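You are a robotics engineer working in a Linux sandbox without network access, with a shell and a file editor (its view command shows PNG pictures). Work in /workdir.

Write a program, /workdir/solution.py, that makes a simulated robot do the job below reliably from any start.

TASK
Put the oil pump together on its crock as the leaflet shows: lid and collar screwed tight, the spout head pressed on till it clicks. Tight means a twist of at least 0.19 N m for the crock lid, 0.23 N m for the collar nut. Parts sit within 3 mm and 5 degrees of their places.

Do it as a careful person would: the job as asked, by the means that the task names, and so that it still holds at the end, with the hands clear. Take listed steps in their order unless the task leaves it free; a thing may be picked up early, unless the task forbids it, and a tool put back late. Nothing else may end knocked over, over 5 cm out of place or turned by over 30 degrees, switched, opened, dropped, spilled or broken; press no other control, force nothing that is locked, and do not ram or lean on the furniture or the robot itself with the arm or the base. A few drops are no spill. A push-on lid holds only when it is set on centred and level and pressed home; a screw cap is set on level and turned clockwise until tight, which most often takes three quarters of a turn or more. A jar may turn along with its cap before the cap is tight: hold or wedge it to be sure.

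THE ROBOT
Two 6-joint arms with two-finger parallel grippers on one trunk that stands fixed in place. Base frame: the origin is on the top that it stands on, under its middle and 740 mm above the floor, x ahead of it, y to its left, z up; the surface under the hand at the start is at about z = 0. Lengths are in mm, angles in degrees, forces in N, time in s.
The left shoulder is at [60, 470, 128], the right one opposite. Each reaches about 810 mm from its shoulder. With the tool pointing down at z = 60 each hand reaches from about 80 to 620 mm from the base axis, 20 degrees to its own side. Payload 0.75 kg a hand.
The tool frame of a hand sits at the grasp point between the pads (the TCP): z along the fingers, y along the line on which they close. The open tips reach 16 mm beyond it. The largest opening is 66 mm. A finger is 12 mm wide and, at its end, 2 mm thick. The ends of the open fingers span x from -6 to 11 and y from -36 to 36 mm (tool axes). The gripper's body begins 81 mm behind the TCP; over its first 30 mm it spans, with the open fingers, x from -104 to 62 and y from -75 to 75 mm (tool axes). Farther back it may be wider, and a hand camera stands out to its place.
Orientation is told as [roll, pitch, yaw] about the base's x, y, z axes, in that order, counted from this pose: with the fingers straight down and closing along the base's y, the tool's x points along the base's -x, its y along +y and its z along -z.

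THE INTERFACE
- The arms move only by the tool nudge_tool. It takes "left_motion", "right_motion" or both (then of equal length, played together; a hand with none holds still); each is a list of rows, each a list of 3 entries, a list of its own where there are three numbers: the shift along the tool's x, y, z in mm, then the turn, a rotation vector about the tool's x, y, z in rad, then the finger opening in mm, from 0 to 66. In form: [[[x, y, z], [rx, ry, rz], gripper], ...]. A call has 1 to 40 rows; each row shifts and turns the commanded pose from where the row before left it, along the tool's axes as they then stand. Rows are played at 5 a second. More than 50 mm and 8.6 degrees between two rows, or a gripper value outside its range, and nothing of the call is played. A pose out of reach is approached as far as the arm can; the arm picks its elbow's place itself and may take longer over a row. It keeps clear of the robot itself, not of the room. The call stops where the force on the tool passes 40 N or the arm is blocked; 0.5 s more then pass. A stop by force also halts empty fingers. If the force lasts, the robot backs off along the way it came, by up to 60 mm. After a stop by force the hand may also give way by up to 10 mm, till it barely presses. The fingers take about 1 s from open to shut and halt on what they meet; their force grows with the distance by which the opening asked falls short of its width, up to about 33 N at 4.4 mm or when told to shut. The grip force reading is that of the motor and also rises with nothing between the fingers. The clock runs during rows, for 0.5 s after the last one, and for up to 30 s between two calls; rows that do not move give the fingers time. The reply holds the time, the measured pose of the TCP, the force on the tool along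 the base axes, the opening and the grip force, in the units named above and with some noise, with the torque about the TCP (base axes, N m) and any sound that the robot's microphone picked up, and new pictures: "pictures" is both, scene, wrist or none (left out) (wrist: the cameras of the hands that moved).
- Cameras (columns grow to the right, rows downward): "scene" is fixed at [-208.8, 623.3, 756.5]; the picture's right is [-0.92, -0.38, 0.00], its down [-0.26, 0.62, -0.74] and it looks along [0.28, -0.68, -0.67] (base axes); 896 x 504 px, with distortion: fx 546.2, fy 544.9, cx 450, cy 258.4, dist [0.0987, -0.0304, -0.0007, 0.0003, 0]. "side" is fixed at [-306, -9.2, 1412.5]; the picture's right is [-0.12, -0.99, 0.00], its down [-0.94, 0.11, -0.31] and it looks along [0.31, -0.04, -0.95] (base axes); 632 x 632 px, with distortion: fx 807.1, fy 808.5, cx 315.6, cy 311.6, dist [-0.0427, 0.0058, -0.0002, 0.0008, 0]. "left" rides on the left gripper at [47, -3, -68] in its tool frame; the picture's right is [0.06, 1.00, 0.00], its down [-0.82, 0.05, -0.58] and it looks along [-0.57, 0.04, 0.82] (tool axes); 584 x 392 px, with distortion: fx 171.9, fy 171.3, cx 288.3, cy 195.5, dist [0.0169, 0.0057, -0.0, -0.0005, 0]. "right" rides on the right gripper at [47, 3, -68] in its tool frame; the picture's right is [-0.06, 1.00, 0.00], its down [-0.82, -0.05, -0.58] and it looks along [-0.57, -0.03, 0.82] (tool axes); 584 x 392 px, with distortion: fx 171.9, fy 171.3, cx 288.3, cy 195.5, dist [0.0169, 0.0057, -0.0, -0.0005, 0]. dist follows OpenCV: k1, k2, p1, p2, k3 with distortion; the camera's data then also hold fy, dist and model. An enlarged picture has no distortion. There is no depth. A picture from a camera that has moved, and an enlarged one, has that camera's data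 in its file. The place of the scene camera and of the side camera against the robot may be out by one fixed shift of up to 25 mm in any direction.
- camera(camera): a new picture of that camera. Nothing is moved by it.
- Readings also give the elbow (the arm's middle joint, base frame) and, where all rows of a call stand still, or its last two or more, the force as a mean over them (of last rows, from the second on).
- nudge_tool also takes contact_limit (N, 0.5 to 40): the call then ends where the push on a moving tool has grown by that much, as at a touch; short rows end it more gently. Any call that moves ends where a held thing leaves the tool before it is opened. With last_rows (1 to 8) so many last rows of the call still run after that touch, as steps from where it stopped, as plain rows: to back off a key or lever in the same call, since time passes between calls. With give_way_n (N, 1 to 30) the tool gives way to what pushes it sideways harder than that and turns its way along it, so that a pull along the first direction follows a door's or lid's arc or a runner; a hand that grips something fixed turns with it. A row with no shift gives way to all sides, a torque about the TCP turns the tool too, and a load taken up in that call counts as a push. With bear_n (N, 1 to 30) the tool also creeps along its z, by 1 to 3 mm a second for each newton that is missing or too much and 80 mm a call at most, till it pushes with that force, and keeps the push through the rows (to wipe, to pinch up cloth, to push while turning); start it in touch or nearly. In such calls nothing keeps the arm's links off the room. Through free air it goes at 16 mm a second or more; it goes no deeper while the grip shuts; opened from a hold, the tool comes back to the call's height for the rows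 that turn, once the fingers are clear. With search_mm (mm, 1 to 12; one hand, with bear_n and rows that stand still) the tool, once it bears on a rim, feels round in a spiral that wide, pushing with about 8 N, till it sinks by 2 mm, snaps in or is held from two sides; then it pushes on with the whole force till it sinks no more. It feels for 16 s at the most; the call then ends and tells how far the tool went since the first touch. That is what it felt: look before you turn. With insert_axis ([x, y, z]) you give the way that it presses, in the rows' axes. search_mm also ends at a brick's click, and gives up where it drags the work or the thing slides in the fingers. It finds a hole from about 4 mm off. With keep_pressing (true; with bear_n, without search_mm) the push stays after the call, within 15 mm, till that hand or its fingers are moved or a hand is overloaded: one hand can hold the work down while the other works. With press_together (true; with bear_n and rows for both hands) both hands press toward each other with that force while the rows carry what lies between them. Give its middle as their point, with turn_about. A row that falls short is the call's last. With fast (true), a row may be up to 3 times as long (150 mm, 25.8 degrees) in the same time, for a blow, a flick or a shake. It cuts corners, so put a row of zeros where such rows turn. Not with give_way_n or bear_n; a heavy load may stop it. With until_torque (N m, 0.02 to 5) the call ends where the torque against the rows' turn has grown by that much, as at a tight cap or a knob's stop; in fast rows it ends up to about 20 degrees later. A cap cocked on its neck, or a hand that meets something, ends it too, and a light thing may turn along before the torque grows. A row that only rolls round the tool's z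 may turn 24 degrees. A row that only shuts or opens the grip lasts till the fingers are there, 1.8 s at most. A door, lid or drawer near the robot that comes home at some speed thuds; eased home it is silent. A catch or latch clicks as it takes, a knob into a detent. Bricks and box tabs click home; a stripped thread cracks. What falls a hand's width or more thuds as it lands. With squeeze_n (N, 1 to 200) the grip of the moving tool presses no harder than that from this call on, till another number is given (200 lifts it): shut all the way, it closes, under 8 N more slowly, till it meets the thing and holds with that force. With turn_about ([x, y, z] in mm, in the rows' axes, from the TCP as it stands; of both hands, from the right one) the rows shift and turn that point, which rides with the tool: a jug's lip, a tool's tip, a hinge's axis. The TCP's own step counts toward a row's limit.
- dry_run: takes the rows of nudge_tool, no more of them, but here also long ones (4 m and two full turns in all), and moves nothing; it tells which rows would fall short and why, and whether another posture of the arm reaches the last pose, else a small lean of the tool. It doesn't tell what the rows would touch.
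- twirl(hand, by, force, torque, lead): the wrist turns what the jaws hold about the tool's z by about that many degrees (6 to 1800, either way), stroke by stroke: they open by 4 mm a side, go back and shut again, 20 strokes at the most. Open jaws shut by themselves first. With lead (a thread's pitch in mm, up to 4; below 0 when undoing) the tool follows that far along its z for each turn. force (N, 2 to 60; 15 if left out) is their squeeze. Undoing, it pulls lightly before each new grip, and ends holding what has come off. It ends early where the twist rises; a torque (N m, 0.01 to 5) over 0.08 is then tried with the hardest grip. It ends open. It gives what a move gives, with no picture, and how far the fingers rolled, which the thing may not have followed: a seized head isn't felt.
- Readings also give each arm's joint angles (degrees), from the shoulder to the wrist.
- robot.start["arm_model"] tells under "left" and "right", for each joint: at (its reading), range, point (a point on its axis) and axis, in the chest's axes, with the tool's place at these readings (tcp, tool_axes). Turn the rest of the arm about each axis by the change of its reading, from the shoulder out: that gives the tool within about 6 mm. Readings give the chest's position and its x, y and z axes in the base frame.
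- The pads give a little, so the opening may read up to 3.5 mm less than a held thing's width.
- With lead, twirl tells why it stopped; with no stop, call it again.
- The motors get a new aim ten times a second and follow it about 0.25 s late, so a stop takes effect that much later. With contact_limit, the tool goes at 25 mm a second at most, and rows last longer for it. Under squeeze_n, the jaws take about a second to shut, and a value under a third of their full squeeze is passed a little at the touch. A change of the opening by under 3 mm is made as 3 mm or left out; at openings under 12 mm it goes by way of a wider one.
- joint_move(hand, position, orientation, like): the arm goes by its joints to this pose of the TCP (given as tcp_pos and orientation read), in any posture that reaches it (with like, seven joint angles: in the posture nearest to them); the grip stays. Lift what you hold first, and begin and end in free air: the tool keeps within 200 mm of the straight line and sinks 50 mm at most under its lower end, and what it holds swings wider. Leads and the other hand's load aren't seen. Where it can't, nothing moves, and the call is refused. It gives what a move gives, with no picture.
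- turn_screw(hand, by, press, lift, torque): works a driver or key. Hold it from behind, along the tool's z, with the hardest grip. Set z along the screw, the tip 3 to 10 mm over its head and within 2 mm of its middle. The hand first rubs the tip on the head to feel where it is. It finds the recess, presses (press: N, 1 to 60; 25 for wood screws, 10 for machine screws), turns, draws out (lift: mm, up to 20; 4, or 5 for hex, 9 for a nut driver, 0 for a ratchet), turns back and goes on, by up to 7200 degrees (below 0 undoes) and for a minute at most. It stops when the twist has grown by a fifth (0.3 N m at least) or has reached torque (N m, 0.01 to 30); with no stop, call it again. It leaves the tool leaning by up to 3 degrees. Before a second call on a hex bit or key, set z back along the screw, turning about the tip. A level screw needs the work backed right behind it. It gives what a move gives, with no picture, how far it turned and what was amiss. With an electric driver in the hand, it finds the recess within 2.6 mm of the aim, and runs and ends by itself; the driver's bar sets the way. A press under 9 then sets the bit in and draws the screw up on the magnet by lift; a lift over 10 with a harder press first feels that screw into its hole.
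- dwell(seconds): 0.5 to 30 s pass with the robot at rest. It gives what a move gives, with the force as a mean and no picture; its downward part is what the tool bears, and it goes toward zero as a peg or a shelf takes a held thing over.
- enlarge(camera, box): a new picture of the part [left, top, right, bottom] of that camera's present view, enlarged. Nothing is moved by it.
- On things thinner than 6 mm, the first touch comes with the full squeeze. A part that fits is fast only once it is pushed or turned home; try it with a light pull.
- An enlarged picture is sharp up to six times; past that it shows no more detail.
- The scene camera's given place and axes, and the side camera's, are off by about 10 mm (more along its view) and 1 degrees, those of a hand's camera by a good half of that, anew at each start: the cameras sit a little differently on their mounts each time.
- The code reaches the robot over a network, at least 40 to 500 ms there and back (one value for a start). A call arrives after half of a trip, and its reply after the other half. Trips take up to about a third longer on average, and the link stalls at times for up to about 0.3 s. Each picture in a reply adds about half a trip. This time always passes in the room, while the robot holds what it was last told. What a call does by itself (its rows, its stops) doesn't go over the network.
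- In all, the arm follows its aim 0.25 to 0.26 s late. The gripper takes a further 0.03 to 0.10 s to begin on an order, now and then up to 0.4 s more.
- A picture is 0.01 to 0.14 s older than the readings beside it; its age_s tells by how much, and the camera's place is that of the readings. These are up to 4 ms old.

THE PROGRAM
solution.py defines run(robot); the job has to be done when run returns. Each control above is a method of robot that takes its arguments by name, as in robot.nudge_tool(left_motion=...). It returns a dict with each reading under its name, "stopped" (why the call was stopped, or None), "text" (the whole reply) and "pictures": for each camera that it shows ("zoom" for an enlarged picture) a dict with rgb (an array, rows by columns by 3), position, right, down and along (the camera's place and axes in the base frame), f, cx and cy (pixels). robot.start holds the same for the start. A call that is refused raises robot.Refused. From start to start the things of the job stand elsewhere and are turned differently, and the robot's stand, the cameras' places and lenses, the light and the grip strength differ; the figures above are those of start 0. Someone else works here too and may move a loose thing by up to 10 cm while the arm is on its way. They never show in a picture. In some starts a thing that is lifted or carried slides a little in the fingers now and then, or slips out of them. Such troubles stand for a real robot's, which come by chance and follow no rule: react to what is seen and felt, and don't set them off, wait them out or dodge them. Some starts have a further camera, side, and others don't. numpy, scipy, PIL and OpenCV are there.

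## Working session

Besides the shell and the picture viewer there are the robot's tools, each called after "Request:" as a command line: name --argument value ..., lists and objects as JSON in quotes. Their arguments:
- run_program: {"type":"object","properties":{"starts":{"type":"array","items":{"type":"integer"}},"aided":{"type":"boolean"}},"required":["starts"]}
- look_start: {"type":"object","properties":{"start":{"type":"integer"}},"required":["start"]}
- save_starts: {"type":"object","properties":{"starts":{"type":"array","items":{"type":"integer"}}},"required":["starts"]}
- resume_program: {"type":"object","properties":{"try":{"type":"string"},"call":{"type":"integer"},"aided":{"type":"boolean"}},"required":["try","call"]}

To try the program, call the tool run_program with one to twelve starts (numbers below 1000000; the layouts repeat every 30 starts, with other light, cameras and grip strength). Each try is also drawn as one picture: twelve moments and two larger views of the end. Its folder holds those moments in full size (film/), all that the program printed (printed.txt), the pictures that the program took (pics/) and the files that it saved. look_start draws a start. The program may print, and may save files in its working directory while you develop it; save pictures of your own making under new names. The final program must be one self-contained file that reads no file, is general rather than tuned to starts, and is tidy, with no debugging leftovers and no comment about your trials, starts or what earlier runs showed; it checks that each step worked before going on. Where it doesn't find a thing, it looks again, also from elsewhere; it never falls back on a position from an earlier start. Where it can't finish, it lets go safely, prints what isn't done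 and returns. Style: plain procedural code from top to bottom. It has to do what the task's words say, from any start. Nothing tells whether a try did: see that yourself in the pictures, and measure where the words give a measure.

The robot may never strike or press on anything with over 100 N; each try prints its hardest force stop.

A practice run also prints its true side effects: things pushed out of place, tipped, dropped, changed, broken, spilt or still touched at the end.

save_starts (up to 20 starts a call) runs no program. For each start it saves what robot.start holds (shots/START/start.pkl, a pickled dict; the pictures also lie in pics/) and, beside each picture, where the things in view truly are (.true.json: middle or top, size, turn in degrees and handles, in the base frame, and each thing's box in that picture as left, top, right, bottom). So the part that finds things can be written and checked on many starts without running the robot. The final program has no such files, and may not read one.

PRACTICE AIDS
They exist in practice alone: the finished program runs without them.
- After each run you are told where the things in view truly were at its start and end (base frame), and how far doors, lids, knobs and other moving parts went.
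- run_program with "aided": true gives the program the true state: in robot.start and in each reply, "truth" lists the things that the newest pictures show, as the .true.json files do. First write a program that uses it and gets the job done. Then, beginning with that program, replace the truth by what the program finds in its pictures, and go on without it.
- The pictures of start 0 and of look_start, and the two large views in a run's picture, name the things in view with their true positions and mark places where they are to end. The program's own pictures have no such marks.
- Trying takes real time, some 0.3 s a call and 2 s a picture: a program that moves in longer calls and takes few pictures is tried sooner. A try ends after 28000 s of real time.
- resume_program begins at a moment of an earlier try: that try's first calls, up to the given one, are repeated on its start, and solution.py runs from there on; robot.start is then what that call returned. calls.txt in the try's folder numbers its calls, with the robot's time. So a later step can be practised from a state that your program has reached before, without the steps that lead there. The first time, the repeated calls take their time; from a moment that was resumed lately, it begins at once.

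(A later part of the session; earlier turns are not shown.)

```bash
cd /workdir && cat src/a_geo.py src/b_view.py src/c_shapes.py
```

```text
import re

import cv2
import numpy as np
from scipy.spatial.transform import Rotation

UP = np.array([0.0, 0.0, 1.0])
SIDE = {"left": 1, "right": -1}
OTHER = {"left": "right", "right": "left"}


class Mishap(Exception):
    """A step that did not work."""


# ---------------------------------------------------------------- geometry

def unit(v):
    return np.asarray(v, float) / (np.linalg.norm(v, axis=-1, keepdims=True) + 1e-12)


def angle(a, b):
    return np.degrees(np.arccos(np.clip(unit(a) @ unit(b), -1, 1)))


def heading(degrees):
    return np.array([np.cos(np.radians(degrees)), np.sin(np.radians(degrees)), 0.0])


def bearing(v):
    return np.degrees(np.arctan2(v[1], v[0]))


def wrap(degrees):
    return (degrees + 180) % 360 - 180


def frame(position=(0, 0, 0), rotation=None):
    pose = np.eye(4)
    pose[:3, 3] = position
    if rotation is not None:
        pose[:3, :3] = rotation
    return pose


def turn(vector):
    """The rotation matrix of a rotation vector in degrees."""
    return cv2.Rodrigues(np.radians(np.asarray(vector, float)))[0]


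def turn_of(rotation):
    return np.degrees(Rotation.from_matrix(rotation).as_rotvec())


def turn_onto(a, b):
    """The shortest rotation that takes direction a to direction b."""
    return turn(unit(np.cross(a, b)) * angle(a, b))


def step(six):
    """A pose from a rotation vector and a shift."""
    return frame(six[3:6], turn(six[:3]))


def step_of(pose):
    return np.r_[turn_of(pose[:3, :3]), pose[:3, 3]]


def inverse(pose):
    return frame(-pose[:3, :3].T @ pose[:3, 3], pose[:3, :3].T)


def carry(pose, points):
    return np.asarray(points, float) @ pose[:3, :3].T + pose[:3, 3]


def shifted(pose, shift):
    return frame(shift) @ pose


def pointing(z, x):
    """Axes with the given z, and with x as near to the given one as can be."""
    z = unit(z)
    y = unit(np.cross(z, x))
    return np.c_[np.cross(y, z), y, z]


def tool_down(position, yaw, lean=0.0):
    """A tool pose with the fingers down, turned by yaw; lean tips them toward the camera's side."""
    return frame(position, turn([0, 0, yaw]) @ turn([0, 180 + lean, 0]))


# ---------------------------------------------------------------- arm kinematics

def make_arm(start, hand):
    """The state of one arm: its geometry, its calibration and what it was last told."""
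    model = start["arm_model"][hand]
    points = np.array(model["point"], float)
    upper, fore = points[3] - points[1], points[5] - points[3]
    picture = start["pictures"][hand]
    arm = {"name": hand, "side": SIDE[hand], "grip": 66.0, "load": None, "cast": np.zeros(3, np.float32),
           "shoulder": points[1] + start["chest position"],
           "links": np.linalg.norm([upper, fore, model["tcp"] - points[5]], axis=1),
           "crook": angle(upper, UP) * np.sign(upper[:2] @ fore[:2]) - model["at"][1],
           "limits": np.array(model["range"], float)[[0, 1, 3, 4, 5, 6]],
           "lag": np.zeros(6), "offsets": np.zeros(6), "mount_error": np.zeros(6), "bias": np.zeros(3)}
    arm["lens"] = {"focal": picture["f"], "centre": np.array([picture["cx"], picture["cy"]]), "dist": None,
                   "size": np.array(picture["rgb"].shape[1::-1])}
    note_readings(arm, start)
    camera = camera_pose(picture)
    arm["mount"] = frame([47.2, -2.85 * SIDE[hand], -68.1], arm["read"][:3, :3].T @ camera[:3, :3])
    arm["bias"] = arm["read"][:3, 3] - (camera @ inverse(arm["mount"]))[:3, 3]
    note_readings(arm, start)
    return arm


def note_readings(arm, reply):
    hand = arm["name"]
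    rotation = Rotation.from_euler("xyz", reply[hand + "_orientation"], degrees=True).as_matrix()
    arm["read"] = frame(reply[hand + "_tcp_pos"] - arm["bias"], rotation @ turn([0, 180, 0]))
    arm["joints"] = joints_for(arm, arm["read"], np.array(reply[hand + "_joint angles"])[[0, 1, 3, 4, 5, 6]])
    arm["width"] = reply[hand + "_gripper_width"]
    arm["force"] = np.array(reply[hand + "_force"], float)


def arm_points(arm, joints):
    """The elbow, the wrist and the tool's pose at these joint angles."""
    mirror = -arm["side"]
    upper, fore, hand = arm["links"]
    base = turn([0, 0, mirror * joints[0]])
    forearm = base @ turn([0, joints[1] + joints[2], 0])
    elbow = arm["shoulder"] + upper * (base @ turn([0, joints[1] + arm["crook"], 0]))[:, 2]
    wrist = elbow + fore * forearm[:, 2]
    tool = forearm @ turn([0, 0, mirror * joints[3]]) @ turn([0, joints[4], 0]) @ turn([0, 0, mirror * joints[5]])
    return elbow, wrist, frame(wrist + hand * tool[:, 2], tool)


def joints_for(arm, pose, near=None):
    """The joint angles for a tool pose, with the wrist bent down unless near says otherwise."""
    mirror = -arm["side"]
    upper, fore, hand = arm["links"]
    wrist = pose[:3, 3] - hand * pose[:3, 2] - arm["shoulder"]
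    reach = np.linalg.norm(wrist)
    corner = np.degrees(np.arccos(np.clip([(upper ** 2 + reach ** 2 - fore ** 2) / (2 * upper * reach),
                                           (reach ** 2 - upper ** 2 - fore ** 2) / (2 * upper * fore)], -1, 1)))
    lift = angle(wrist, UP) - corner[0] - arm["crook"]
    bend = corner[1] + arm["crook"]
    rest = (turn([0, 0, bearing(wrist)]) @ turn([0, lift + bend, 0])).T @ pose[:3, :3]
    joints = np.array([mirror * bearing(wrist), lift, bend, mirror * bearing(rest[:, 2]), angle(rest[:, 2], UP),
                       mirror * bearing([-rest[2, 0], rest[2, 1]])])
    if near is not None and abs(wrap(joints[3] - near[3])) > 90:
        joints[3:] = wrap(joints[3] + 180), -joints[4], wrap(joints[5] + 180)
    return joints


def true_tool(arm, joints=None):
    """Where the tool truly is at these readings of the joints."""
    return arm_points(arm, (arm["joints"] if joints is None else joints) + arm["offsets"])[2]


# ---------------------------------------------------------------- pictures

def camera_pose(picture):
    return frame(picture["position"], pointing(picture["along"], picture["right"]))


def make_view(picture, arm=None):
    """A picture with its lens and, from a hand's camera, the arm's state when it was taken."""
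    view = {"rgb": picture["rgb"], "given": camera_pose(picture), "maps": {},
            "focal": np.array([picture["f"], picture.get("fy", picture["f"])], float),
            "centre": np.array([picture["cx"], picture["cy"]], float), "dist": picture.get("dist"),
            "arm": arm, "width": None, "slack": np.zeros(6)}
    if arm is not None:
        view["joints"] = joints_for(arm, view["given"] @ inverse(arm["mount"]), arm["joints"])
        view["width"] = arm["width"]
    return view


def camera_on_tool(arm):
    return arm["mount"] @ step(arm["mount_error"])


def eye_pose(view):
    """The calibrated pose of a view's camera."""
    if view["arm"] is None:
        return view["given"] @ step(view["slack"])
    return true_tool(view["arm"], view["joints"] + view["slack"]) @ camera_on_tool(view["arm"])


def project(view, points):
    """The pixels of points that are given in the camera's frame."""
    xy = points[..., :2] / np.maximum(points[..., 2:], 1.0)
    if view["dist"] is not None:
        k1, k2, p1, p2, k3 = view["dist"]
        x, y = xy[..., 0], xy[..., 1]
        r2 = np.minimum(x * x + y * y, 2.0 if view["arm"] is None else 5.0)
        xy = xy * (1 + r2 * (k1 + r2 * (k2 + r2 * k3)))[..., None] + np.stack(
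            [2 * p1 * x * y + p2 * (r2 + 2 * x * x), p1 * (r2 + 2 * y * y) + 2 * p2 * x * y], -1)
    return xy * view["focal"] + view["centre"]


def blurred(image, blur):
    return cv2.GaussianBlur(image, (0, 0), blur) if blur else image


def ramp(values, low, high):
    return np.clip((values - low) / (high - low), 0, 1).astype(np.float32)


def free_map(view):
    """1 where the picture shows the room, 0 where the hand's own fingers are."""
    free = np.ones(view["rgb"].shape[:2], np.uint8)
    if view["width"] is not None:
        tool = inverse(camera_on_tool(view["arm"]))
        for sign in (-1, 1):
            corners = (FINGER + [0, view["width"] / 2, 0]) * [1, sign, 1]
            pixels = project(dict(view, dist=None), carry(tool, corners))
            cv2.fillConvexPoly(free, cv2.convexHull(np.clip(pixels, -9000, 9000).astype(np.int32)), 0)
    return cv2.erode(free, np.ones((7, 7)), borderValue=0).astype(np.float32)


def log_map(view):
    return np.log(np.arange(15, 271, dtype=np.float32))[view["rgb"]]


def colour_map(view, kind):
    """How much each pixel looks like the given kind of surface, from 0 to 1."""
    red, green, blue = cv2.split(blurred(log_map(view), 0.8) - view["arm"]["cast"])
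    if kind == "green":
        return ramp(green - red, -0.15, 0.3) * ramp(green - blue, -0.05, 0.1)
    if kind == "blue":
        return ramp(blue - red, -0.25, 0.45) * ramp(blue - green, -0.15, 0.05)
    if kind == "red":
        return ramp(red - green, 0.35, 0.7)
    if kind == "grey":
        return ramp(np.abs(red - blue) + np.abs(2 * green - red - blue), 0.32, 0.08)
    return (np.float32(5.6) - np.maximum(np.maximum(red, green), blue)) / 2


def grain_map(view):
    """The direction and the strength of the edge at each pixel, as the three entries of a tensor."""
    dx, dy = (cv2.Sobel(blurred(log_map(view), 0.8), -1, *order) / 8 for order in ((1, 0), (0, 1)))
    tensor = np.stack([dx * dx, dx * dy, dy * dy], -1).sum(2)
    return tensor * (free_map(view) / (tensor[..., 0] + tensor[..., 2] + 0.05 ** 2))[..., None]


def sample(view, kind, pixels, blur=0.0):
    """A map of a picture at these pixels, zero outside it; the last map of each kind is kept, in 16 bits."""
    if view["maps"].get(kind, [None])[0] != blur:
        maker = {"free": free_map, "log": log_map, "grain": grain_map}.get(kind)
        view["maps"][kind] = blur, np.int16(4096 * blurred(maker(view) if maker else colour_map(view, kind), blur))
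    image, count = view["maps"][kind][1], pixels.size // 2
    grid = np.pad(np.float32(np.clip(pixels, -9, 9999)).reshape(-1, 2), ((0, 256 - count % 256), (0, 0)))
    values = cv2.remap(image, grid.reshape(-1, 256, 2), None, cv2.INTER_LINEAR).reshape(len(grid), -1)
    return values[:count].reshape(pixels.shape[:-1] + image.shape[2:]) / np.float32(4096)


# ---------------------------------------------------------------- outlines of the things

def lathe(profile, faint=()):
    """A solid of revolution from its section (radius, height); the circles in faint show no edge."""
    profile = np.array(profile, float)
    inside = np.zeros((int(profile[:, 1].max() * 4) + 9, int(profile[:, 0].max() * 4) + 5), np.uint8)
    cv2.fillPoly(inside, [np.round((profile + [0, 1]) * 64).astype(np.int32)], 1, shift=4)
    inside = cv2.erode(inside, np.ones((3, 3), np.uint8), borderType=cv2.BORDER_REPLICATE) > 0
    drums = [(max(r0, r1), z0, z1) for (r0, z0), (r1, z1) in zip(profile, profile[1:]) if z1 > z0]
    return {"kind": "lathe", "profile": profile, "faint": faint, "inside": inside, "drums": drums, "cue": "log",
            "bounds": profile.max(0), "size": float(np.hypot(2 * profile[:, 0].max(), profile[:, 1].max()))}


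def hidden_by(shape, points, eye):
    """Which points lie behind or in a solid of revolution; all in the solid's frame."""
    way = unit(eye - points)
    nearest = np.maximum(-((points - [0, 0, shape["profile"][:, 1].max() / 2]) * way).sum(1) - shape["size"] / 2, 0)
    distance = nearest[:, None] + np.r_[np.arange(0.8, 6, 0.8), np.arange(6, shape["size"], 2.0)]
    ray = points[:, None] + way[:, None] * distance[..., None]
    rows, columns = shape["inside"].shape
    row = np.clip((ray[..., 2] * 4 + 4.5).astype(int), 0, rows - 1)
    column = np.clip((np.hypot(ray[..., 0], ray[..., 1]) * 4 + 0.5).astype(int), 0, columns - 1)
    return shape["inside"][row, column].any(1)


def lathe_outline(shape, eye, gap):
    """The circles and the flanks of a solid of revolution that can be seen from the eye."""
    profile, points, tangents = shape["profile"], [], []
    for index, (radius, height) in enumerate(profile):
        if radius > 0 and index not in shape["faint"]:
            around = np.linspace(0, 2 * np.pi, max(16, int(2 * np.pi * radius / gap)), endpoint=False)
            points.append(np.c_[radius * np.cos(around), radius * np.sin(around), height + 0 * around])
            tangents.append(np.c_[-np.sin(around), np.cos(around), 0 * around])
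    for (r0, z0), (r1, z1) in zip(profile[:-1], profile[1:]):
        if z1 - z0 < 2:
            continue
        cosine = (r0 + (r1 - r0) / (z1 - z0) * (eye[2] - z0)) / (np.hypot(eye[0], eye[1]) + 1e-6)
        if abs(cosine) < 1:
            count = max(1, int((z1 - z0) / gap * np.hypot(*unit(eye - [0, 0, z0])[:2])))
            for sign in (-1, 1):
                out = heading(bearing(eye) + sign * np.degrees(np.arccos(cosine)))
                along = (r1 - r0) * out + (z1 - z0) * UP
                points.append(r0 * out + z0 * UP + np.outer((np.arange(count) + 0.5) / count, along))
                tangents.append(np.tile(unit(along), (count, 1)))
    points, tangents = np.vstack(points), np.vstack(tangents)
    seen = ~hidden_by(shape, points, eye)
    return points[seen], tangents[seen]


def board_outline(shape, eye, gap):
    """A board's outline against the table, counterclockwise; its edges are rounded."""
    points, tangents = [], []
    for index in range(4):
        out, along = heading(90 * index), heading(90 * index + 90)
        half, length = shape["half"][index % 2] - BOARD_ROUNDING, shape["half"][1 - index % 2] - 6
        height = BOARD_ROUNDING if eye @ out > half else BOARD_TOP - BOARD_ROUNDING
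        middle = half * out + height * UP
        middle = middle + BOARD_ROUNDING * unit(np.cross(along, eye - middle))
        steps = np.arange(-length, length, 2 * gap)
        points.append(middle + np.outer(steps, along))
        tangents.append(np.tile(along, (len(steps), 1)))
    return np.vstack(points), np.vstack(tangents)


def along_lines(lines, gap):
    """Points and directions along straight lines, each given by its two ends."""
    counts = [max(1, int(np.linalg.norm(end - begin) / gap)) for begin, end in lines]
    return (np.vstack([begin + np.outer((np.arange(n) + 0.5) / n, end - begin) for (begin, end), n in zip(lines, counts)]),
            np.vstack([np.tile(unit(end - begin), (n, 1)) for (begin, end), n in zip(lines, counts)]))


def finger_outline(shape, gap):
    """The edges of both fingers that the hand's camera sees against the room, counterclockwise."""
    corners = FINGER + [0, shape["width"] / 2, 0]
    chain = np.array([0.6 * corners[2] + 0.4 * corners[6], corners[2], corners[0], corners[1],
                      0.6 * corners[1] + 0.4 * corners[5]])
    mirrored = chain[::-1] * [1, -1, 1]
    return along_lines(list(zip(chain[:-1], chain[1:])) + list(zip(mirrored[:-1], mirrored[1:])), gap)


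def leaflet_outline(shape, gap):
    """The foot of the leaflet's face and the lower part of its sides."""
    left, right = np.array([[0, shape["half"], 0], [0, -shape["half"], 0.0]])
    return along_lines([(left + 0.4 * shape["rise"], left), (left, right), (right, right + 0.4 * shape["rise"])], gap)


def ball_outline(shape, eye, gap):
    """The rim of a disc that faces the eye."""
    radius, height = shape["disc"]
    axes = pointing(eye - height * UP, [1, 0.1, 0])
    rim = np.array([heading(degrees) for degrees in range(0, 360, 12)])
    return height * UP + radius * rim @ axes.T, np.cross(UP, rim) @ axes.T


def tube_outline(shape, eye, gap):
    """The flanks of the spout's tube."""
    lines = []
    for begin, end in zip(shape["tube"][:-1], shape["tube"][1:]):
        aside = shape["bore"] * unit(np.cross(end - begin, eye - begin))
        lines += [(begin + aside, end + aside), (end - aside, begin - aside)]
    points, tangents = along_lines(lines, gap)
    seen = ~hidden_by(shape, points, eye)
    return points[seen], tangents[seen]


def outline(shape, eye, gap):
    """Points on a thing's visible edges and the edges' directions, in the thing's frame."""
    if shape["kind"] == "board":
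        return board_outline(shape, eye, gap)
    if shape["kind"] == "fingers":
        return finger_outline(shape, gap)
    if shape["kind"] == "leaflet":
        return leaflet_outline(shape, gap)
    if shape["kind"] == "ball":
        return ball_outline(shape, eye, gap)
    parts = [lathe_outline(shape, eye, gap)] + ([tube_outline(shape, eye, gap)] if "tube" in shape else [])
    return np.vstack([part[0] for part in parts]), np.vstack([part[1] for part in parts])


# ---------------------------------------------------------------- fitting outlines to pictures

def edge_profiles(view, shape, seen_at, reach, hiders=()):
    """The edge strength across a thing's outline, as far as reach (mm) to either side of it.

    The hiders are shapes that may be in front of it, with their poses in its frame."""
    eye = inverse(seen_at)[:3, 3]
    pixel = np.linalg.norm(eye) / view["focal"][0]
    points, tangents = outline(shape, eye, max(1.0, 4 * pixel, reach / 3))
    local = carry(seen_at, points)
    pixels = project(view, local)
    keep = (local[:, 2] > 15) & (sample(view, "free", pixels) > 0.99)
    for other, other_at in hiders:
        keep[keep] = ~hidden_by(other, carry(inverse(other_at), points[keep]), carry(inverse(other_at), eye))
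    if keep.sum() < 6:
        return None
    points, tangents, local, pixels = points[keep], tangents[keep], local[keep], pixels[keep]
    motion = np.stack([project(view, local + 0.1 * axis) - pixels for axis in seen_at[:3, :3].T], 1) * 10
    along = unit(np.einsum("nk,nkj->nj", tangents, motion))
    across = np.c_[-along[:, 1], along[:, 0]]
    pull = np.einsum("nkj,nj->nk", motion, across)
    scale = np.median(np.linalg.norm(pull, axis=1))
    spacing = max(0.5, max(reach * scale, 3.0) / 12)
    offsets = np.arange(-25, 26) * spacing
    blur = 0.8 * 2 ** np.round(np.log2(max(spacing, 1.0)))
    lines = pixels[:, None] + across[:, None] * offsets[:, None]
    values = sum(sample(view, shape["cue"], lines + shift * along[:, None], blur) for shift in (-1.7, 0, 1.7)) / 3
    change = values[:, 2:] - values[:, :-2]
    strength = np.linalg.norm(change, axis=2) if change.ndim == 3 else np.maximum(-0.3 * change, 0)
    strength *= sample(view, "free", lines)[:, 1:-1] > 0.99
    before, peak, after = strength[:, :-2], strength[:, 1:-1], strength[:, 2:]
    is_peak = (peak > before) & (peak >= after) & (before > 0) & (after > 0)
    places = offsets[2:-2] + spacing * 0.5 * (before - after) / np.minimum(before - 2 * peak + after, -1e-9) * is_peak
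    return {"jacobian": np.c_[np.radians(np.cross(points, pull)), pull], "places": places, "pixels": pixels,
            "worth": is_peak * peak ** 2 / (peak ** 2 + 0.035 ** 2), "spread": max(reach * scale, 1.2),
            "noise": max(0.5, 0.15 * scale, 0.2 * reach * scale), "points": points, "across": across}


def nearest_edges(edges, moved, spread):
    """For each outline point, the place and the weight of the edge that suits it best."""
    weights = edges["worth"] * np.exp(-0.5 * ((edges["places"] - moved[:, None]) / spread) ** 2)
    rows, best = np.arange(len(moved)), weights.argmax(1)
    return edges["places"][rows, best], weights[rows, best]


def fit_edges(pairs, place, deviations, reaches, values=None):
    """Finds the values with which the things' outlines lie on the pictures' edges.

    pairs lists (view, shape, hiders), and place(values) gives each shape's pose in its view's
    camera. The values are drawn toward zero by their standard deviations. Returns the values
    and, for each pair, the share of the outline that found an edge and the count of its points."""
    deviations = np.asarray(deviations, float)
    values = np.zeros(len(deviations)) if values is None else values.copy()
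    for reach in reaches:
        poses = place(values)
        back = [inverse(pose) for pose in poses]
        slopes = np.zeros((len(pairs), 6, len(values)))
        for index in range(len(values)):
            moved = np.array(back) @ np.array(place(values + 1e-3 * (np.arange(len(values)) == index)))
            slopes[:, :3, index] = np.degrees(moved[:, [2, 0, 1], [1, 2, 0]]) * 1e3
            slopes[:, 3:, index] = moved[:, :3, 3] * 1e3
        found = [edge_profiles(view, shape, pose, reach * shape.get("closeness", 1), hiders)
                 for (view, shape, hiders), pose in zip(pairs, poses)]
        change, support = np.zeros(len(values)), np.zeros((len(pairs), 2))
        for narrowing in (1.0, 0.85, 0.7, 0.6, 0.5, 0.5):
            matrix, vector = np.diag(deviations ** -2), -values / deviations ** 2
            for index, (edges, slope) in enumerate(zip(found, slopes)):
                if edges is not None:
                    jacobian = edges["jacobian"]
                    places, weights = nearest_edges(edges, jacobian @ (slope @ change), edges["spread"] * narrowing)
                    support[index] = weights.mean(), len(weights)
                    weighted = jacobian.T * weights / edges["noise"] ** 2
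                    matrix += slope.T @ (weighted @ jacobian) @ slope
                    vector += slope.T @ (weighted @ places)
            change = np.linalg.solve(matrix, vector)
        values += change
    place(values)
    return values, support


def share_found(support):
    """The share of all outline points of a fit that found an edge."""
    return support[:, 0] @ support[:, 1] / (support[:, 1].sum() + 5)


# ---------------------------------------------------------------- the things and the gripper

BOARD_TOP, BOARD_ROUNDING = 8.0, 1.5
FINGER = np.array([[8.5, 0, 16], [-1.4, 0, 16], [8.5, 1.56, 16], [-1.4, 1.56, 16],
                   [22.7, 0, -55], [-14, 0, -55], [22.7, 33.1, -55], [-14, 33.1, -55]])
SHAPES = {
    "blue": {"kind": "board", "half": (130, 100), "cue": "blue", "colour": (-0.25, 0.01, 0.24), "holders": []},
    "green": {"kind": "board", "half": (120, 90), "cue": "green", "colour": (-0.15, 0.18, -0.03),
              "holders": [(-50, -40, 16.5, 20), (65, 45, 16.5, 18), (-50, 45, 11, 11.5), (65, -40, 20.5, 30)]},
    "leaflet": {"kind": "leaflet", "half": 210, "rise": np.array([134.0, 0, 265]), "depth": 193, "cue": "log",
                "bounds": (60, 0)},
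    "crock": lathe([(0, 0), (54, 0), (54, 3), (58, 5), (58, 82), (55.2, 89.2), (45.8, 92.8), (46.2, 106), (44.2, 108),
                    (40, 108), (39, 89.5), (50, 80), (50, 10), (0, 10)], (1, 2, 11, 12)),
    "lid": lathe([(47, 0), (51, 0), (51.3, 14.4), (50.9, 17.5), (27.2, 18), (26.9, 33), (20.5, 32.5), (20.6, 44.9),
                  (19.6, 46), (17.4, 46), (17.7, 36), (17, 12), (47, 12)], (0, 11, 12)),
    "collar": lathe([(21.9, 0), (25, 0), (25.2, 22.5), (8.2, 22.5), (6.6, 20.7), (6.6, 18.9), (8.2, 17.7), (21, 17.7),
                     (21, 1.1)], (7,)),
    "barrel": lathe([(0, 0), (12.6, 0), (15.6, 4), (15.6, 112.5), (20, 112.5), (20, 120), (13.7, 120), (12.4, 116),
                     (12.4, 10), (0, 10)], (8,)),
    "rod": lathe([(0, 0), (12, 0), (12, 6), (12, 9), (12, 14), (6, 14), (6, 92), (4.5, 95), (0, 95)]),
    "spring": lathe([(9.9, 1), (11.5, 1), (11.5, 51), (9.9, 51)], (0,)),
    "ball": dict(lathe([(0, 0), (6.4, 2.6), (9, 9), (6.4, 15.4), (0, 18)]), kind="ball", cue="grey", disc=(6.5, 12)),
    "spout": dict(lathe([(0, 0), (17.7, 0), (17.7, 13.8), (22, 20), (22, 29), (18, 33), (0, 33)]),
                  tube=np.array([[22, 0, 24], [69.7, 0, 24], [79.4, 0, 9.2]]), bore=4.3),
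}
# At rest, the ball's rim mirrors the table and only the grey disc inside it stands out; in the fingers its rim shows.
SHAPES["held ball"] = dict(SHAPES["ball"], cue="log", disc=(9, 9))

# The parts in the leaflet's order: the height at which each ends up, what it goes into or over, and how far it must
# have gone past the top of that before it is let go, if the fingers can follow so far.
STEPS = {"lid": (94, "crock", 3.5), "barrel": (28, "lid", 25), "ball": (31, "barrel", 25), "spring": (52, "barrel", 25),
         "rod": (104, "barrel", 25), "collar": (131, "rod", 56), "spout": (185, "rod", 2.5)}
TWIST, PITCH = {"lid": 0.19, "collar": 0.23}, {"lid": 4, "collar": 3}
# The least score with which a part counts as seen, loose on the table and on the stack.
SEEN_LOOSE = {"lid": 0.62, "barrel": 0.65, "ball": 0.4, "spring": 0.72, "rod": 0.7, "collar": 0.66, "spout": 0.8}
SEEN_STACKED = {"lid": 0.42, "barrel": 0.35, "rod": 0.47, "collar": 0.55, "spout": 0.48}
SQUEEZE = {"lid": 200, "barrel": 22, "ball": 12, "spring": 20, "rod": 25, "collar": 200, "spout": 200}
ON_BLUE, ON_GREEN = ("spout", "lid", "collar"), ("barrel", "rod", "spring", "ball")
INSIDE = ("ball", "spring")
SPOUT_YAW = 179
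HOVER = 7

# The ways in which a thing may rest: its roll, its pitch, the height of its middle and the yaws worth trying.
ALL_ROUND = range(0, 360, 10)
RESTS = {
    "leaflet": [(0, 0, 0, range(-30, 31, 2))],
    "crock": [(0, 0, 54, [0])],
    "lid": [(0, 0, 23, [0])],
    "lid on the crock": [(0, 0, 117, [0])],
    "collar": [(0, 0, 11, [0]), (180, 0, 11, [0]), (0, 90, 25, range(0, 180, 10))],
    "ball": [(0, 0, 9, [0])],
    "barrel": [(0, 0, 60, [0]), (0, 88, 15, ALL_ROUND)],
    "rod": [(0, 0, 47.5, [0]), (0, 94, 9, ALL_ROUND)],
    "spring": [(0, 0, 25.5, [0]), (0, 90, 11.5, range(0, 180, 10))],
    "spout": [(0, 0, 16.5, ALL_ROUND), (180, 0, 16.5, ALL_ROUND), (80, 0, 20, ALL_ROUND), (-80, 0, 20, ALL_ROUND)],
}


def middle_of(name):
    return frame(SHAPES[name]["bounds"][1] / 2 * UP)


def centre_of(name, pose):
    return (pose @ middle_of(name))[:3, 3]


def top_of(name, pose):
    return carry(pose, SHAPES[name]["bounds"][1] * UP)


def is_lying(pose):
    return pose[2, 2] < 0.8


def end_for_end(name):
    return middle_of(name) @ step([180, 0, 0, 0, 0, 0]) @ inverse(middle_of(name))


def around(name, pose, margin=0):
    """Points that enclose a thing with a margin."""
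    radius, height = SHAPES[name]["bounds"]
    ring = np.array([(radius + margin) * heading(degrees) for degrees in range(0, 360, 30)])
    return carry(pose, np.vstack([ring + z * UP for z in np.linspace(0, height, 5)] + [SHAPES[name].get("tube", ring)]))


def off_drum(points, radius, bottom, top):
    """The distance of points from an upright cylinder; below zero inside it."""
    out = np.hypot(points[..., 0], points[..., 1]) - radius
    over = np.maximum(points[..., 2] - top, bottom - points[..., 2])
    return np.hypot(np.maximum(out, 0), np.maximum(over, 0)) + np.minimum(np.maximum(out, over), 0)


def off_line(points, begin, end):
    share = np.clip((points - begin) @ (end - begin) / np.sum((end - begin) ** 2), 0, 1)
    return np.linalg.norm(points - begin - share[..., None] * (end - begin), axis=-1)


def off_thing(points, name, pose):
    """The distance of points from a thing."""
    shape, local = SHAPES[name], carry(inverse(pose), points)
    x, y, z = np.moveaxis(local, -1, 0)
    if shape["kind"] == "board":
        gaps = [np.maximum(np.maximum(abs(x) - shape["half"][0], abs(y) - shape["half"][1]), z - BOARD_TOP)]
        gaps += [off_drum(local - [hx, hy, 0], radius, 0, top) for hx, hy, radius, top in shape["holders"]]
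    elif shape["kind"] == "leaflet":
        front = local @ unit(np.cross(shape["rise"], [0, 1, 0]))
        gaps = [np.max([front, abs(y) - shape["half"], x - shape["depth"], z - shape["rise"][2]], 0)]
    else:
        gaps = [off_drum(local, *drum) for drum in shape["drums"]]
    if "tube" in shape:
        gaps += [off_line(local, *ends) - shape["bore"] for ends in zip(shape["tube"], shape["tube"][1:])]
    return np.min(gaps, 0)


def off_robot(points, spread=0):
    """The distance of points from the camera mast and the arms' bases, these made wider by spread."""
    gaps = [off_drum(points, 50, 0, 60), off_line(points, np.zeros(3), np.array([-330.0, 0, 1200])) - 30]
    for side in (-1, 1):
        local = points - [60, 470 * side, 0]
        gaps += [off_drum(local, 100 + spread, 0, 42 + spread), off_drum(local, 52 + spread, 0, 120 + spread)]
    return np.min(gaps, 0)
```

```bash
cd /workdir && cat src/d_calib.py src/d_find.py src/e_move.py
```

```text
# ---------------------------------------------------------------- calibration

BOARD_OF = {"left": "blue", "right": "green"}


def views_of(views, hand):
    return [view for view in views if view["arm"]["name"] == hand]


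def rough_board(views, name):
    """The place on the table where a board's colour fills its rectangle best."""
    xs, ys = np.arange(-200, 600, 5.0), np.arange(-650, 650, 5.0)
    colour = table_map(views, name, xs, ys, BOARD_TOP).real
    colour = (colour / (np.percentile(colour, 98) + 0.01) - 0.4).astype(np.float32)
    patch = np.stack(np.broadcast_arrays(np.arange(-165, 166, 5)[None], np.arange(-165, 166, 5)[:, None], 0), -1)
    best = (-np.inf, None)
    for yaw in range(-90, 90, 3):
        inside = (np.abs((patch @ turn([0, 0, yaw]))[..., :2]) < SHAPES[name]["half"]).all(-1)
        _, score, _, (column, row) = cv2.minMaxLoc(cv2.filter2D(colour, -1, np.float32(inside / inside.sum())))
        if score > best[0]:
            best = (score, frame([xs[column], ys[row], 0], turn([0, 0, yaw])))
    return best[1]


def finger_view(views):
    """The fingers against a plain ground: the brighter end of what each pixel showed in these views."""
    rgb = np.sort([view["rgb"] for view in views], axis=0)[int(0.7 * len(views))]
    shape = {"kind": "fingers", "cue": "dark", "width": np.mean([view["width"] for view in views])}
    return dict(views[0], rgb=rgb, maps={}, width=None), shape


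def calibrate(world, views):
    """Finds each arm's joint offsets, its camera's seat and the boards from the survey's pictures."""
    arms = list(world["arms"].values())
    for arm in arms:
        arm["offsets"] = np.zeros(6)
    fingers = [finger_view(views_of(views, arm["name"])) for arm in arms]
    for arm, (view, shape) in zip(arms, fingers):
        def place_camera(values):
            arm["mount_error"] = values
            return [inverse(camera_on_tool(arm))]
        fit_edges([(view, shape, ())], place_camera, [0.4] * 3 + [5] * 3, [12, 8, 5, 3, 2, 1, 0.5])
    for view in views:
        view["maps"] = {}
    boards = {name: rough_board(views_of(views, hand), name) for hand, name in BOARD_OF.items()}

    def place(values):
        for arm, part in zip(arms, values[6:30].reshape(2, 12)):
            arm["offsets"], arm["mount_error"] = part[:6], part[6:]
        for (name, pose), (yaw, x, y) in zip(boards.items(), values[:6].reshape(2, 3)):
            world["things"][name] = pose @ step([0, 0, yaw, x, y, 0])
        for view, slack in zip(views, values[30:].reshape(-1, 6)):
            view["slack"] = slack
        eyes = [inverse(eye_pose(view)) for view in views]
        return [eye @ world["things"][name] for eye in eyes for name in boards] + [inverse(camera_on_tool(arm)) for arm in arms]

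    pairs = [(view, SHAPES[name], ()) for view in views for name in boards]
    pairs += [(view, dict(shape, closeness=0.1), ()) for view, shape in fingers]
    deviations = np.r_[[5, 30, 30] * 2, [0.5, 0.7, 0.7, 2.5, 1.5, 2.5, 0.5, 0.5, 0.5, 5, 5, 5] * 2]
    values = np.r_[np.zeros(6), np.ravel([(np.zeros(6), arm["mount_error"]) for arm in arms])]
    values, _ = fit_edges(pairs, place, deviations, [35, 28, 20, 12, 8, 5, 3, 2], values)
    deviations = np.r_[deviations, [0.1, 0.1, 0.1, 0.2, 0.2, 0.2] * len(views)]
    _, support = fit_edges(pairs, place, deviations, [2, 1.5, 1, 0.7], np.r_[values, np.zeros(6 * len(views))])
    if share_found(support[:-2]) < 0.35:
        raise Mishap("the boards are not seen well enough to calibrate the arms")


def balance_colours(world, views):
    """Finds the colour cast of each hand's camera from the board on its side."""
    for hand, name in BOARD_OF.items():
        spots = carry(world["things"][name], [(x, y, BOARD_TOP) for x in range(-90, 91, 30) for y in range(-60, 61, 30)])
        colour = np.median(mean_over(views_of(views, hand), "log", spots), 0)
        world["arms"][hand]["cast"] = np.float32(colour - colour.mean() - SHAPES[name]["colour"])
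    for view in views:
        view["maps"] = {}


# ---------------------------------------------------------------- finding things

CELL, STOREY = 2.0, 5.0


def refit(views, parts, about, deviations, reaches, hiders=()):
    """Fits things, given as (name, pose), to these views as one body; gives its move and the share of edges found.

    The deviations are those of a turn and a shift of the frame about."""
    pairs, seen_at = [], []
    for view in views:
        eye = inverse(eye_pose(view))
        for name, pose in parts:
            others = [(SHAPES[other], inverse(pose) @ at) for other, at in [*parts, *hiders] if other != name]
            pairs.append((view, SHAPES[name], others))
            seen_at.append((eye @ about, inverse(about) @ pose))
    values, support = fit_edges(pairs, lambda values: [eye @ step(values) @ pose for eye, pose in seen_at], deviations, reaches)
    return about @ step(values) @ inverse(about), share_found(support)


def mean_over(views, kind, points):
    """The mean of a layer at these points of the room, over the views that show them."""
    total, count = 0, 0
    for view in views:
        local = carry(inverse(eye_pose(view)), points)
        pixels = project(view, local)
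        seen = sample(view, "free", pixels) * (local[..., 2] > 20)
        if kind == "grain":
            uu, uv, vv = np.moveaxis(sample(view, kind, pixels, 1.3), -1, 0)
            du, dv = (np.gradient(pixels[..., k], axis=1) + 1j * np.gradient(pixels[..., k], axis=0) for k in (0, 1))
            size = uu * abs(du) ** 2 + 2 * uv * (du * dv.conj()).real + vv * abs(dv) ** 2
            values = (uu * du * du + 2 * uv * du * dv + vv * dv * dv) / (size + 1e-6) * (uu + vv)
        else:
            values = sample(view, kind, pixels)
        total, count = total + seen.T * values.T, count + seen.T
    return (total / (count + (0.7 if kind == "grain" else 0.01))).T


def table_map(views, kind, xs, ys, height):
    """A map from above at this height. In that of the grain, an edge is a complex number of twice its angle."""
    return mean_over(views, kind, np.stack(np.broadcast_arrays(xs[None], ys[:, None], height), -1)).astype(np.complex64)


def pattern(name, pose):
    """What a thing shows from above, as points with weights: its edges, and its colour against the ground around it."""
    shape = SHAPES[name]
    local, tangents = outline(shape, carry(inverse(pose), pose[:3, 3] + 400 * UP), shape["bounds"][0] / 5)
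    points, tangents = carry(pose, local), tangents @ pose[:3, :3].T
    turns = -(tangents[:, 0] - 1j * tangents[:, 1]) ** 2
    if shape["kind"] == "leaflet":
        outward = np.cross(tangents, np.cross(pose[:3, :3] @ shape["rise"], pose[:3, 1]))
        inner, outer = points - 10 * unit(outward), points + 10 * unit(outward)
    else:
        ways = np.array([heading(degrees) for degrees in range(0, 360, 20)])
        corners = points[(points @ ways.T).argmax(0)] + 7 * ways
        outer = np.vstack([corners + share * (np.roll(corners, 1, 0) - corners) for share in (0, 0.33, 0.67)])
        axis = np.where(np.hypot(local[:, :1], local[:, 1:2]) < shape["bounds"][0] + 1, local * UP, local * [1, 0, 1])
        inner = carry(pose, 0.6 * local + 0.4 * axis)[::3]
    colour = "red" if name == "spout" else "grey"
    return [("grain", points, turns / abs(turns).sum()), (colour, inner, np.full(len(inner), 0.4 / len(inner))),
            (colour, outer, np.full(len(outer), -0.4 / len(outer)))]


def off_others(world, points, name):
    """The distance of points from the robot and from all things but the boards and the named one with what is on it."""
    own = world["stack"] if name in world["stack"] else [name]
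    return np.min([off_robot(points)] + [off_thing(points, other, pose) for other, pose in world["things"].items()
                                         if other not in own and SHAPES[other]["kind"] != "board"], 0)


def candidates(world, views, name, rest, near, reach, maps):
    """The two poses of one way of resting, within reach of a place on the table, that suit the views best."""
    roll, pitch, height, yaws = rest
    poses = [frame((ground + height) * UP, turn([0, 0, yaw]) @ turn([roll, pitch, 0])) @ inverse(middle_of(name))
             for yaw in yaws for ground in ([0] if name in ("leaflet", "crock") else [0, BOARD_TOP])]
    border, size = int((250 if name == "leaflet" else 100) / CELL), int(2 * reach / CELL)
    xs, ys = (near[k] - reach + CELL * np.arange(-border, size + border) for k in (0, 1))
    scores = np.zeros((len(poses), size, size), np.float32)
    for pose, score in zip(poses, scores):
        for kind, points, weights in pattern(name, pose):
            for (x, y, z), weight in zip(np.round(points / [CELL, CELL, STOREY]).astype(int), weights.astype(np.complex64)):
                if (kind, z, border) not in maps:
                    maps[kind, z, border] = table_map(views, kind, xs, ys, z * STOREY)
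                score += (weight * maps[kind, z, border][border + y:, border + x:][:size, :size]).real
    places = np.stack(np.broadcast_arrays(xs[None, border:-border], ys[border:-border, None], 0), -1)
    best = scores.max(0) - (off_others(world, places + height * UP, name) < 5) - remoteness(places, near)
    for _ in range(2):
        column, line = cv2.minMaxLoc(best)[3]
        cv2.circle(best, (column, line), 9, -9, -1)
        yield shifted(poses[scores[:, line, column].argmax()], places[line, column])


def remoteness(points, near):
    """What counts against a find that lies far from where the thing was looked for."""
    return np.maximum(np.linalg.norm((points - near)[..., :2], axis=-1) - 150, 0) / 1000


def ground_under(world, point):
    """The height of what a thing stands on at this place."""
    on_board = min(off_thing(np.r_[point[:2], 0], name, world["things"][name]) for name in BOARD_OF.values()) < 4.5
    return BOARD_TOP if on_board else 0.0


def misplaced(world, name, pose):
    """What counts against a find that floats, or that reaches into the table or a board."""
    points = carry(pose, [radius * heading(degrees) + height * UP
                          for radius, height in SHAPES[name].get("profile", [(0, 0)]) for degrees in range(0, 360, 20)])
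    return abs(np.min([points[:, 2]] + [off_thing(points, board, world["things"][board]) for board in BOARD_OF.values()])) / 100


def fit_coil(world, view, pose):
    """Fits a lying spring by the close-set glints of its turns, as its flanks only mirror the table.

    The picture is laid on a plane a little above its axis, since the side nearer the camera looms larger."""
    near, steps, radius = centre_of("spring", pose), np.arange(-60, 60.1, 0.5), SHAPES["spring"]["bounds"][0]
    height = ground_under(world, near) + radius + 3
    grid = np.stack(np.broadcast_arrays(near[0] + steps[None], near[1] + steps[:, None], height), -1)
    coil = mean_over([view], "log", grid)[..., 2].astype(np.float32)
    for operation, size in ((cv2.MORPH_TOPHAT, 7), (cv2.MORPH_CLOSE, 11), (cv2.MORPH_OPEN, 15)):
        coil = cv2.morphologyEx(coil, operation, cv2.getStructuringElement(cv2.MORPH_ELLIPSE, (size, size)))
    coil = ramp(coil, 0.1, 0.3)
    weights = 1e-9 + coil * (np.linalg.norm(grid - grid.reshape(-1, 3)[blurred(coil, 20).argmax()], axis=-1) < 42)
    centre = np.average(grid.reshape(-1, 3), 0, weights.ravel())
    axis = np.linalg.eigh(np.cov(grid.reshape(-1, 3).T, aweights=weights.ravel()))[1][:, -1]
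    yaw = bearing(axis) + 180 * (axis @ pose[:3, 2] < 0)
    beyond = (np.abs(((grid - centre) @ turn([0, 0, yaw]))[..., :2]) - [26, 8]).max(-1)
    stations = np.linspace(-19, 19, 11)
    grounds = np.array([ground_under(world, centre + station * heading(yaw)) for station in stations])
    level, slope = min(((grounds - slope * stations).max() + abs(slope), slope) for slope in np.linspace(-0.3, 0.3, 13))
    pose = frame(np.r_[centre[:2], level + radius], pointing(heading(yaw) + slope * UP, UP))
    return 0.12 + coil[beyond < 0].mean() - coil[abs(beyond - 5) < 5].mean(), pose @ inverse(middle_of("spring"))


def fit_resting(world, views, name, pose, reaches):
    """Fits a thing that rests somewhere; gives a score and its pose. One that can only be level is held to the ground."""
    if name == "leaflet":
        deviations = [0.01, 0.01, 3, 8, 8, 1]
    elif name == "spring" and is_lying(pose):
        deviations, centre = [0.01, 0.01, 4, 5, 5, 0.1], centre_of(name, pose)
        centre[2] = ground_under(world, centre) + SHAPES[name]["bounds"][0]
        pose = frame(centre, pointing(pose[:3, 2] * [1, 1, 0], UP)) @ inverse(middle_of(name))
    elif name in ("lid", "collar", "spout") or is_lying(pose):
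        deviations = [4, 4, 4, 5, 5, 2]
    else:
        deviations = [0.01, 0.01, 0.01, 5, 5, 0.1]
        pose = frame(np.r_[pose[:2, 3], 0 if name == "crock" else ground_under(world, pose[:3, 3])])
    change, support = refit(views, [(name, pose)], frame(centre_of(name, pose)), deviations, reaches)
    pose = change @ pose
    contrast = sum(mean_over(views, kind, points) @ weights for kind, points, weights in pattern(name, pose)[1:])
    return support + contrast, pose


def search(world, views, name, near, reach, maps):
    """The poses that a thing may have within reach of a place on the table, the likeliest first."""
    rests = RESTS["lid on the crock" if name == "lid" and name in world["stack"] else name]
    found = [fit_resting(world, views, name, pose, [8, 6, 6, 4, 4, 3, 2, 1.5])
             for rest in rests for pose in candidates(world, views, name, rest, near, reach, maps)]
    found.sort(key=lambda entry: remoteness(entry[1][:3, 3], near) + misplaced(world, name, entry[1]) - entry[0])
    return [pose for _, pose in found]


# ---------------------------------------------------------------- moving the arms

FRICTION = np.array([0.08, 0.45, 0.14, 0.05, 0.06, 0.08])
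RELUCTANCE = np.array([0.5, 1.0, 0.5, 0.5, 0.5, 0.1])
TOOL = np.eye(4)


def reading_for(arm, pose):
    """The joint readings at which the tool truly has this pose."""
    return joints_for(arm, pose) - arm["offsets"]


def row(change, grip):
    return [change[:3, 3].tolist(), np.radians(turn_of(change[:3, :3])).tolist(), float(grip)]


def pause(arm, count):
    return [row(TOOL, arm["grip"])] * count


def rows_through(arm, goals, pace=35, swing=8):
    """Rows along straight lines through these true poses, turning the way that the joints allow."""
    rows, joints, here = [], arm["joints"], arm["read"]
    for goal in goals:
        final = reading_for(arm, goal)
        begin, end = here[:3, 3], arm_points(arm, final)[2][:3, 3]
        turns = [arm_points(arm, joints + share * (final - joints))[2][:3, :3] for share in np.linspace(0, 1, 17)]
        sweep = 16 * max(np.linalg.norm(turn_of(a.T @ b)) for a, b in zip(turns, turns[1:]))
        count = int(max(np.linalg.norm(end - begin) / pace, sweep / swing)) + 1
        for share in np.arange(1, count + 1) / count:
            pose = frame(begin + share * (end - begin), arm_points(arm, joints + share * (final - joints))[2][:3, :3])
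            rows.append(row(inverse(here) @ pose, arm["grip"]))
            here = pose
        arm["lag"] = np.clip(arm["lag"] + final - joints, -FRICTION, FRICTION)
        joints = final
    return rows


def load_pose(arm):
    return true_tool(arm) @ arm["load"]["held"]


def unload(world, arm):
    """Notes where the held part has left the hand; gives its name."""
    name = arm["load"]["name"]
    world["things"][name], world["last seen"][name] = load_pose(arm), centre_of(name, load_pose(arm))
    arm["load"] = None
    return name


def play(world, rows, **options):
    """Plays rows for one hand or both, in as many calls as it takes; ends at the first stop."""
    count = max(map(len, rows.values()))
    rows = {hand: own + pause(world["arms"][hand], count - len(own)) for hand, own in rows.items()}
    for first in range(0, count, 40):
        reply = world["robot"].nudge_tool(pictures="none", **options,
                                          **{hand + "_motion": own[first:first + 40] for hand, own in rows.items()})
        world["clicked"] |= bool(re.search("heard:.*(snap|click)", reply["text"]))
        for arm in world["arms"].values():
            note_readings(arm, reply)
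        for arm in world["arms"].values():
            if arm["load"] and arm["width"] < arm["load"]["width"] / 2:
                raise Mishap(f"the {unload(world, arm)} slipped out of the fingers")
        if reply["stopped"]:
            break
    return reply


def move(world, arm, *goals, pace=35):
    """Takes the tool through these poses; it comes to rest some millimetres off the last."""
    reply = play(world, {arm["name"]: rows_through(arm, goals, pace) + pause(arm, 1)})
    if reply["stopped"] or np.linalg.norm(miss(arm, goals[-1], TOOL)[3:]) > 30:
        raise Mishap(f"the {arm['name']} hand did not get where it was sent ({reply['stopped']})")


def jog(world, arm, change):
    """Turns the joints by a little; each joint's aim is first taken through its band of friction."""
    change = change / max(1, np.abs(change).sum() / 6, np.abs(change[:3]).sum() / 2.5)
    lag = np.where(np.abs(change) > 0.04, np.sign(change) * FRICTION, 0.7 * arm["lag"])
    aim, before = change + lag - arm["lag"], arm["joints"]
    reply = play(world, {arm["name"]: [row(inverse(arm["read"]) @ arm_points(arm, before + aim)[2], arm["grip"])]
                         + pause(arm, 1)})
    moved = arm["joints"] - before
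    arm["lag"] = np.where(np.abs(moved) > 0.15, np.sign(moved) * FRICTION, np.clip(lag + change - moved, -FRICTION, FRICTION))
    return reply


def miss(arm, goal, held, joints=None):
    """How far a frame that rides with the tool is from its goal: a turn and a shift, in the goal's axes."""
    return step_of(inverse(goal) @ true_tool(arm, joints) @ held)


def correction(arm, goal, held, along):
    """The small change of the joints that best takes a frame on the tool to its goal."""
    error, slack = miss(arm, goal, held), np.array([0.5, 0.5, 1.0, 0.15, 0.15, along / 2])
    slopes = np.array([miss(arm, goal, held, arm["joints"] + 0.01 * axis) - error for axis in np.eye(6)]).T * 100
    scaled = np.vstack([slopes / slack[:, None], np.diag(RELUCTANCE)])
    return -np.linalg.lstsq(scaled, np.r_[error / slack, np.zeros(6)], rcond=None)[0]


def settle(world, arm, goal, held, across, along):
    """Creeps up on a goal until it is met within about so many mm across and along the goal's z."""
    for count in range(-int(np.linalg.norm(miss(arm, goal, held)) / 5), 12):
        error = miss(arm, goal, held)
        if max(np.hypot(*error[3:5]) / across, abs(error[5]) / along, np.abs(error[:3]).max() / 1.5) < 1 + max(count, 0) / 10:
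            return
        if jog(world, arm, correction(arm, goal, held, along))["stopped"] or arm["force"][2] > 18:
            jog(world, arm, -correction(arm, goal, held, along))
            break
    if np.linalg.norm(miss(arm, goal, held)[3:]) > 2 + 2 * along:
        raise Mishap(f"the {arm['name']} hand does not come to rest where it should")


def glide(world, arm, begin, end, held, stride):
    """Creeps along the line between two poses; where something is in the way, it eases off and gives False."""
    way = end[:3, 3] - begin[:3, 3]
    count = max(1, int(np.ceil(np.linalg.norm(way) / stride)))
    for left in np.arange(count)[::-1] / count:
        goal = shifted(end, -left * way)
        stopped = jog(world, arm, correction(arm, goal, held, 0.8))["stopped"]
        error = (goal - true_tool(arm) @ held)[:3, 3]
        behind, aside = error @ unit(way), np.linalg.norm(np.cross(error, unit(way)))
        if stopped or (way[2] < 0 and (max(arm["force"][2], 4) + 1.5 * behind > 16 or aside > 4.5)):
            jog(world, arm, -correction(arm, goal, held, 0.8))
            return False
    return True


def rise(world, arm, height):
    """Lifts the tool straight up, with next to no drift."""
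    glide(world, arm, true_tool(arm), shifted(true_tool(arm), height * UP), TOOL, 6)


def lift_off(world, arm, height):
    """Lifts the tool in long strides, which also take up what is left of a push."""
    goal = lifted(arm, true_tool(arm), true_tool(arm)[2, 3] + height)
    for _ in range(3):
        if true_tool(arm)[2, 3] < goal[2, 3] - height / 2:
            play(world, {arm["name"]: rows_through(arm, [goal], 10) + pause(arm, 1)})


def set_grip(world, arm, opening, squeeze=200):
    arm["grip"] = opening
    play(world, {arm["name"]: pause(arm, 3)}, squeeze_n=squeeze)


def ceiling(arm, tool):
    """The greatest height at which the arm reaches a tool pose that is moved straight up or down."""
    wrist = tool[:3, 3] - arm["links"][2] * tool[:3, 2] - arm["shoulder"]
    return tool[2, 3] - wrist[2] + np.sqrt(max((arm["links"][:2].sum() - 10) ** 2 - wrist[:2] @ wrist[:2], 0))


def lifted(arm, tool, height):
    """A tool pose moved straight up to a height, or as far as the arm's length and its wrist allow."""
    poses = (shifted(tool, gain * UP) for gain in np.arange(min(height, ceiling(arm, tool)) - tool[2, 3], 0, -4))
    return next((pose for pose in poses if reading_for(arm, pose)[4] < arm["limits"][4, 1] - 3), tool)


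def tallest(world):
    return max(around(name, pose)[:, 2].max() for name, pose in world["things"].items() if "drums" in SHAPES[name])


def raised(arm, tool, height):
    """A tool pose lifted to a height, or as near as the arm reaches; it leans less if the wrist needs that."""
    options = []
    for share in (0, 0.3, 0.6, 1):
        pose = lifted(arm, frame(tool[:3, 3], turn(share * turn_of(turn_onto(tool[:3, 2], -UP))) @ tool[:3, :3]), height)
        options.append((max(strain(arm, pose), 6) + share, pose))
    return min(options, key=lambda option: option[0])[1] if height > tool[2, 3] + 20 else options[0][1]


def travel(world, arm, goal):
    """Takes the hand and its load up, across above everything, and down to a pose."""
    ends = true_tool(arm), goal
    points = around(arm["load"]["name"], arm["load"]["held"]) if arm["load"] else FINGER
    hanging = max(-(points @ pose[2, :3]).min() for pose in ends)
    for extra in range(0, 200, 30):
        corners = [raised(arm, pose, max(210, tallest(world) + hanging + 32) + extra) for pose in ends]
        line = np.linspace(corners[0][:3, 3], corners[1][:3, 3], 30) - hanging * UP
        gaps = {name: off_thing(line, name, pose).min() for name, pose in world["things"].items()}
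        if gaps["leaflet"] > (60 if arm["load"] else 45) and min(gaps.values()) > 20:
            break
    move(world, arm, *corners, goal, pace=25 if arm["load"] else 35)


def mirrored(arm, position, angles):
    """A pose that is given for the left hand, for either hand."""
    side = arm["side"]
    rotation = Rotation.from_euler("xyz", np.multiply(angles, [side, 1, side]), degrees=True).as_matrix()
    return frame(np.multiply(position, [1, side, 1]), rotation @ turn([0, 180, 0]))


def park(world, arm):
    """Takes a hand out of the other's way."""
    rest = mirrored(arm, (220, 320, 270), (0, 0, -45))
    if np.linalg.norm(miss(arm, rest, TOOL)[3:]) > 30:
        travel(world, arm, rest)


def outward(arm, point):
    """The yaw of the tool at this place when the wrist is not rolled."""
    return bearing(point - arm["shoulder"])
```

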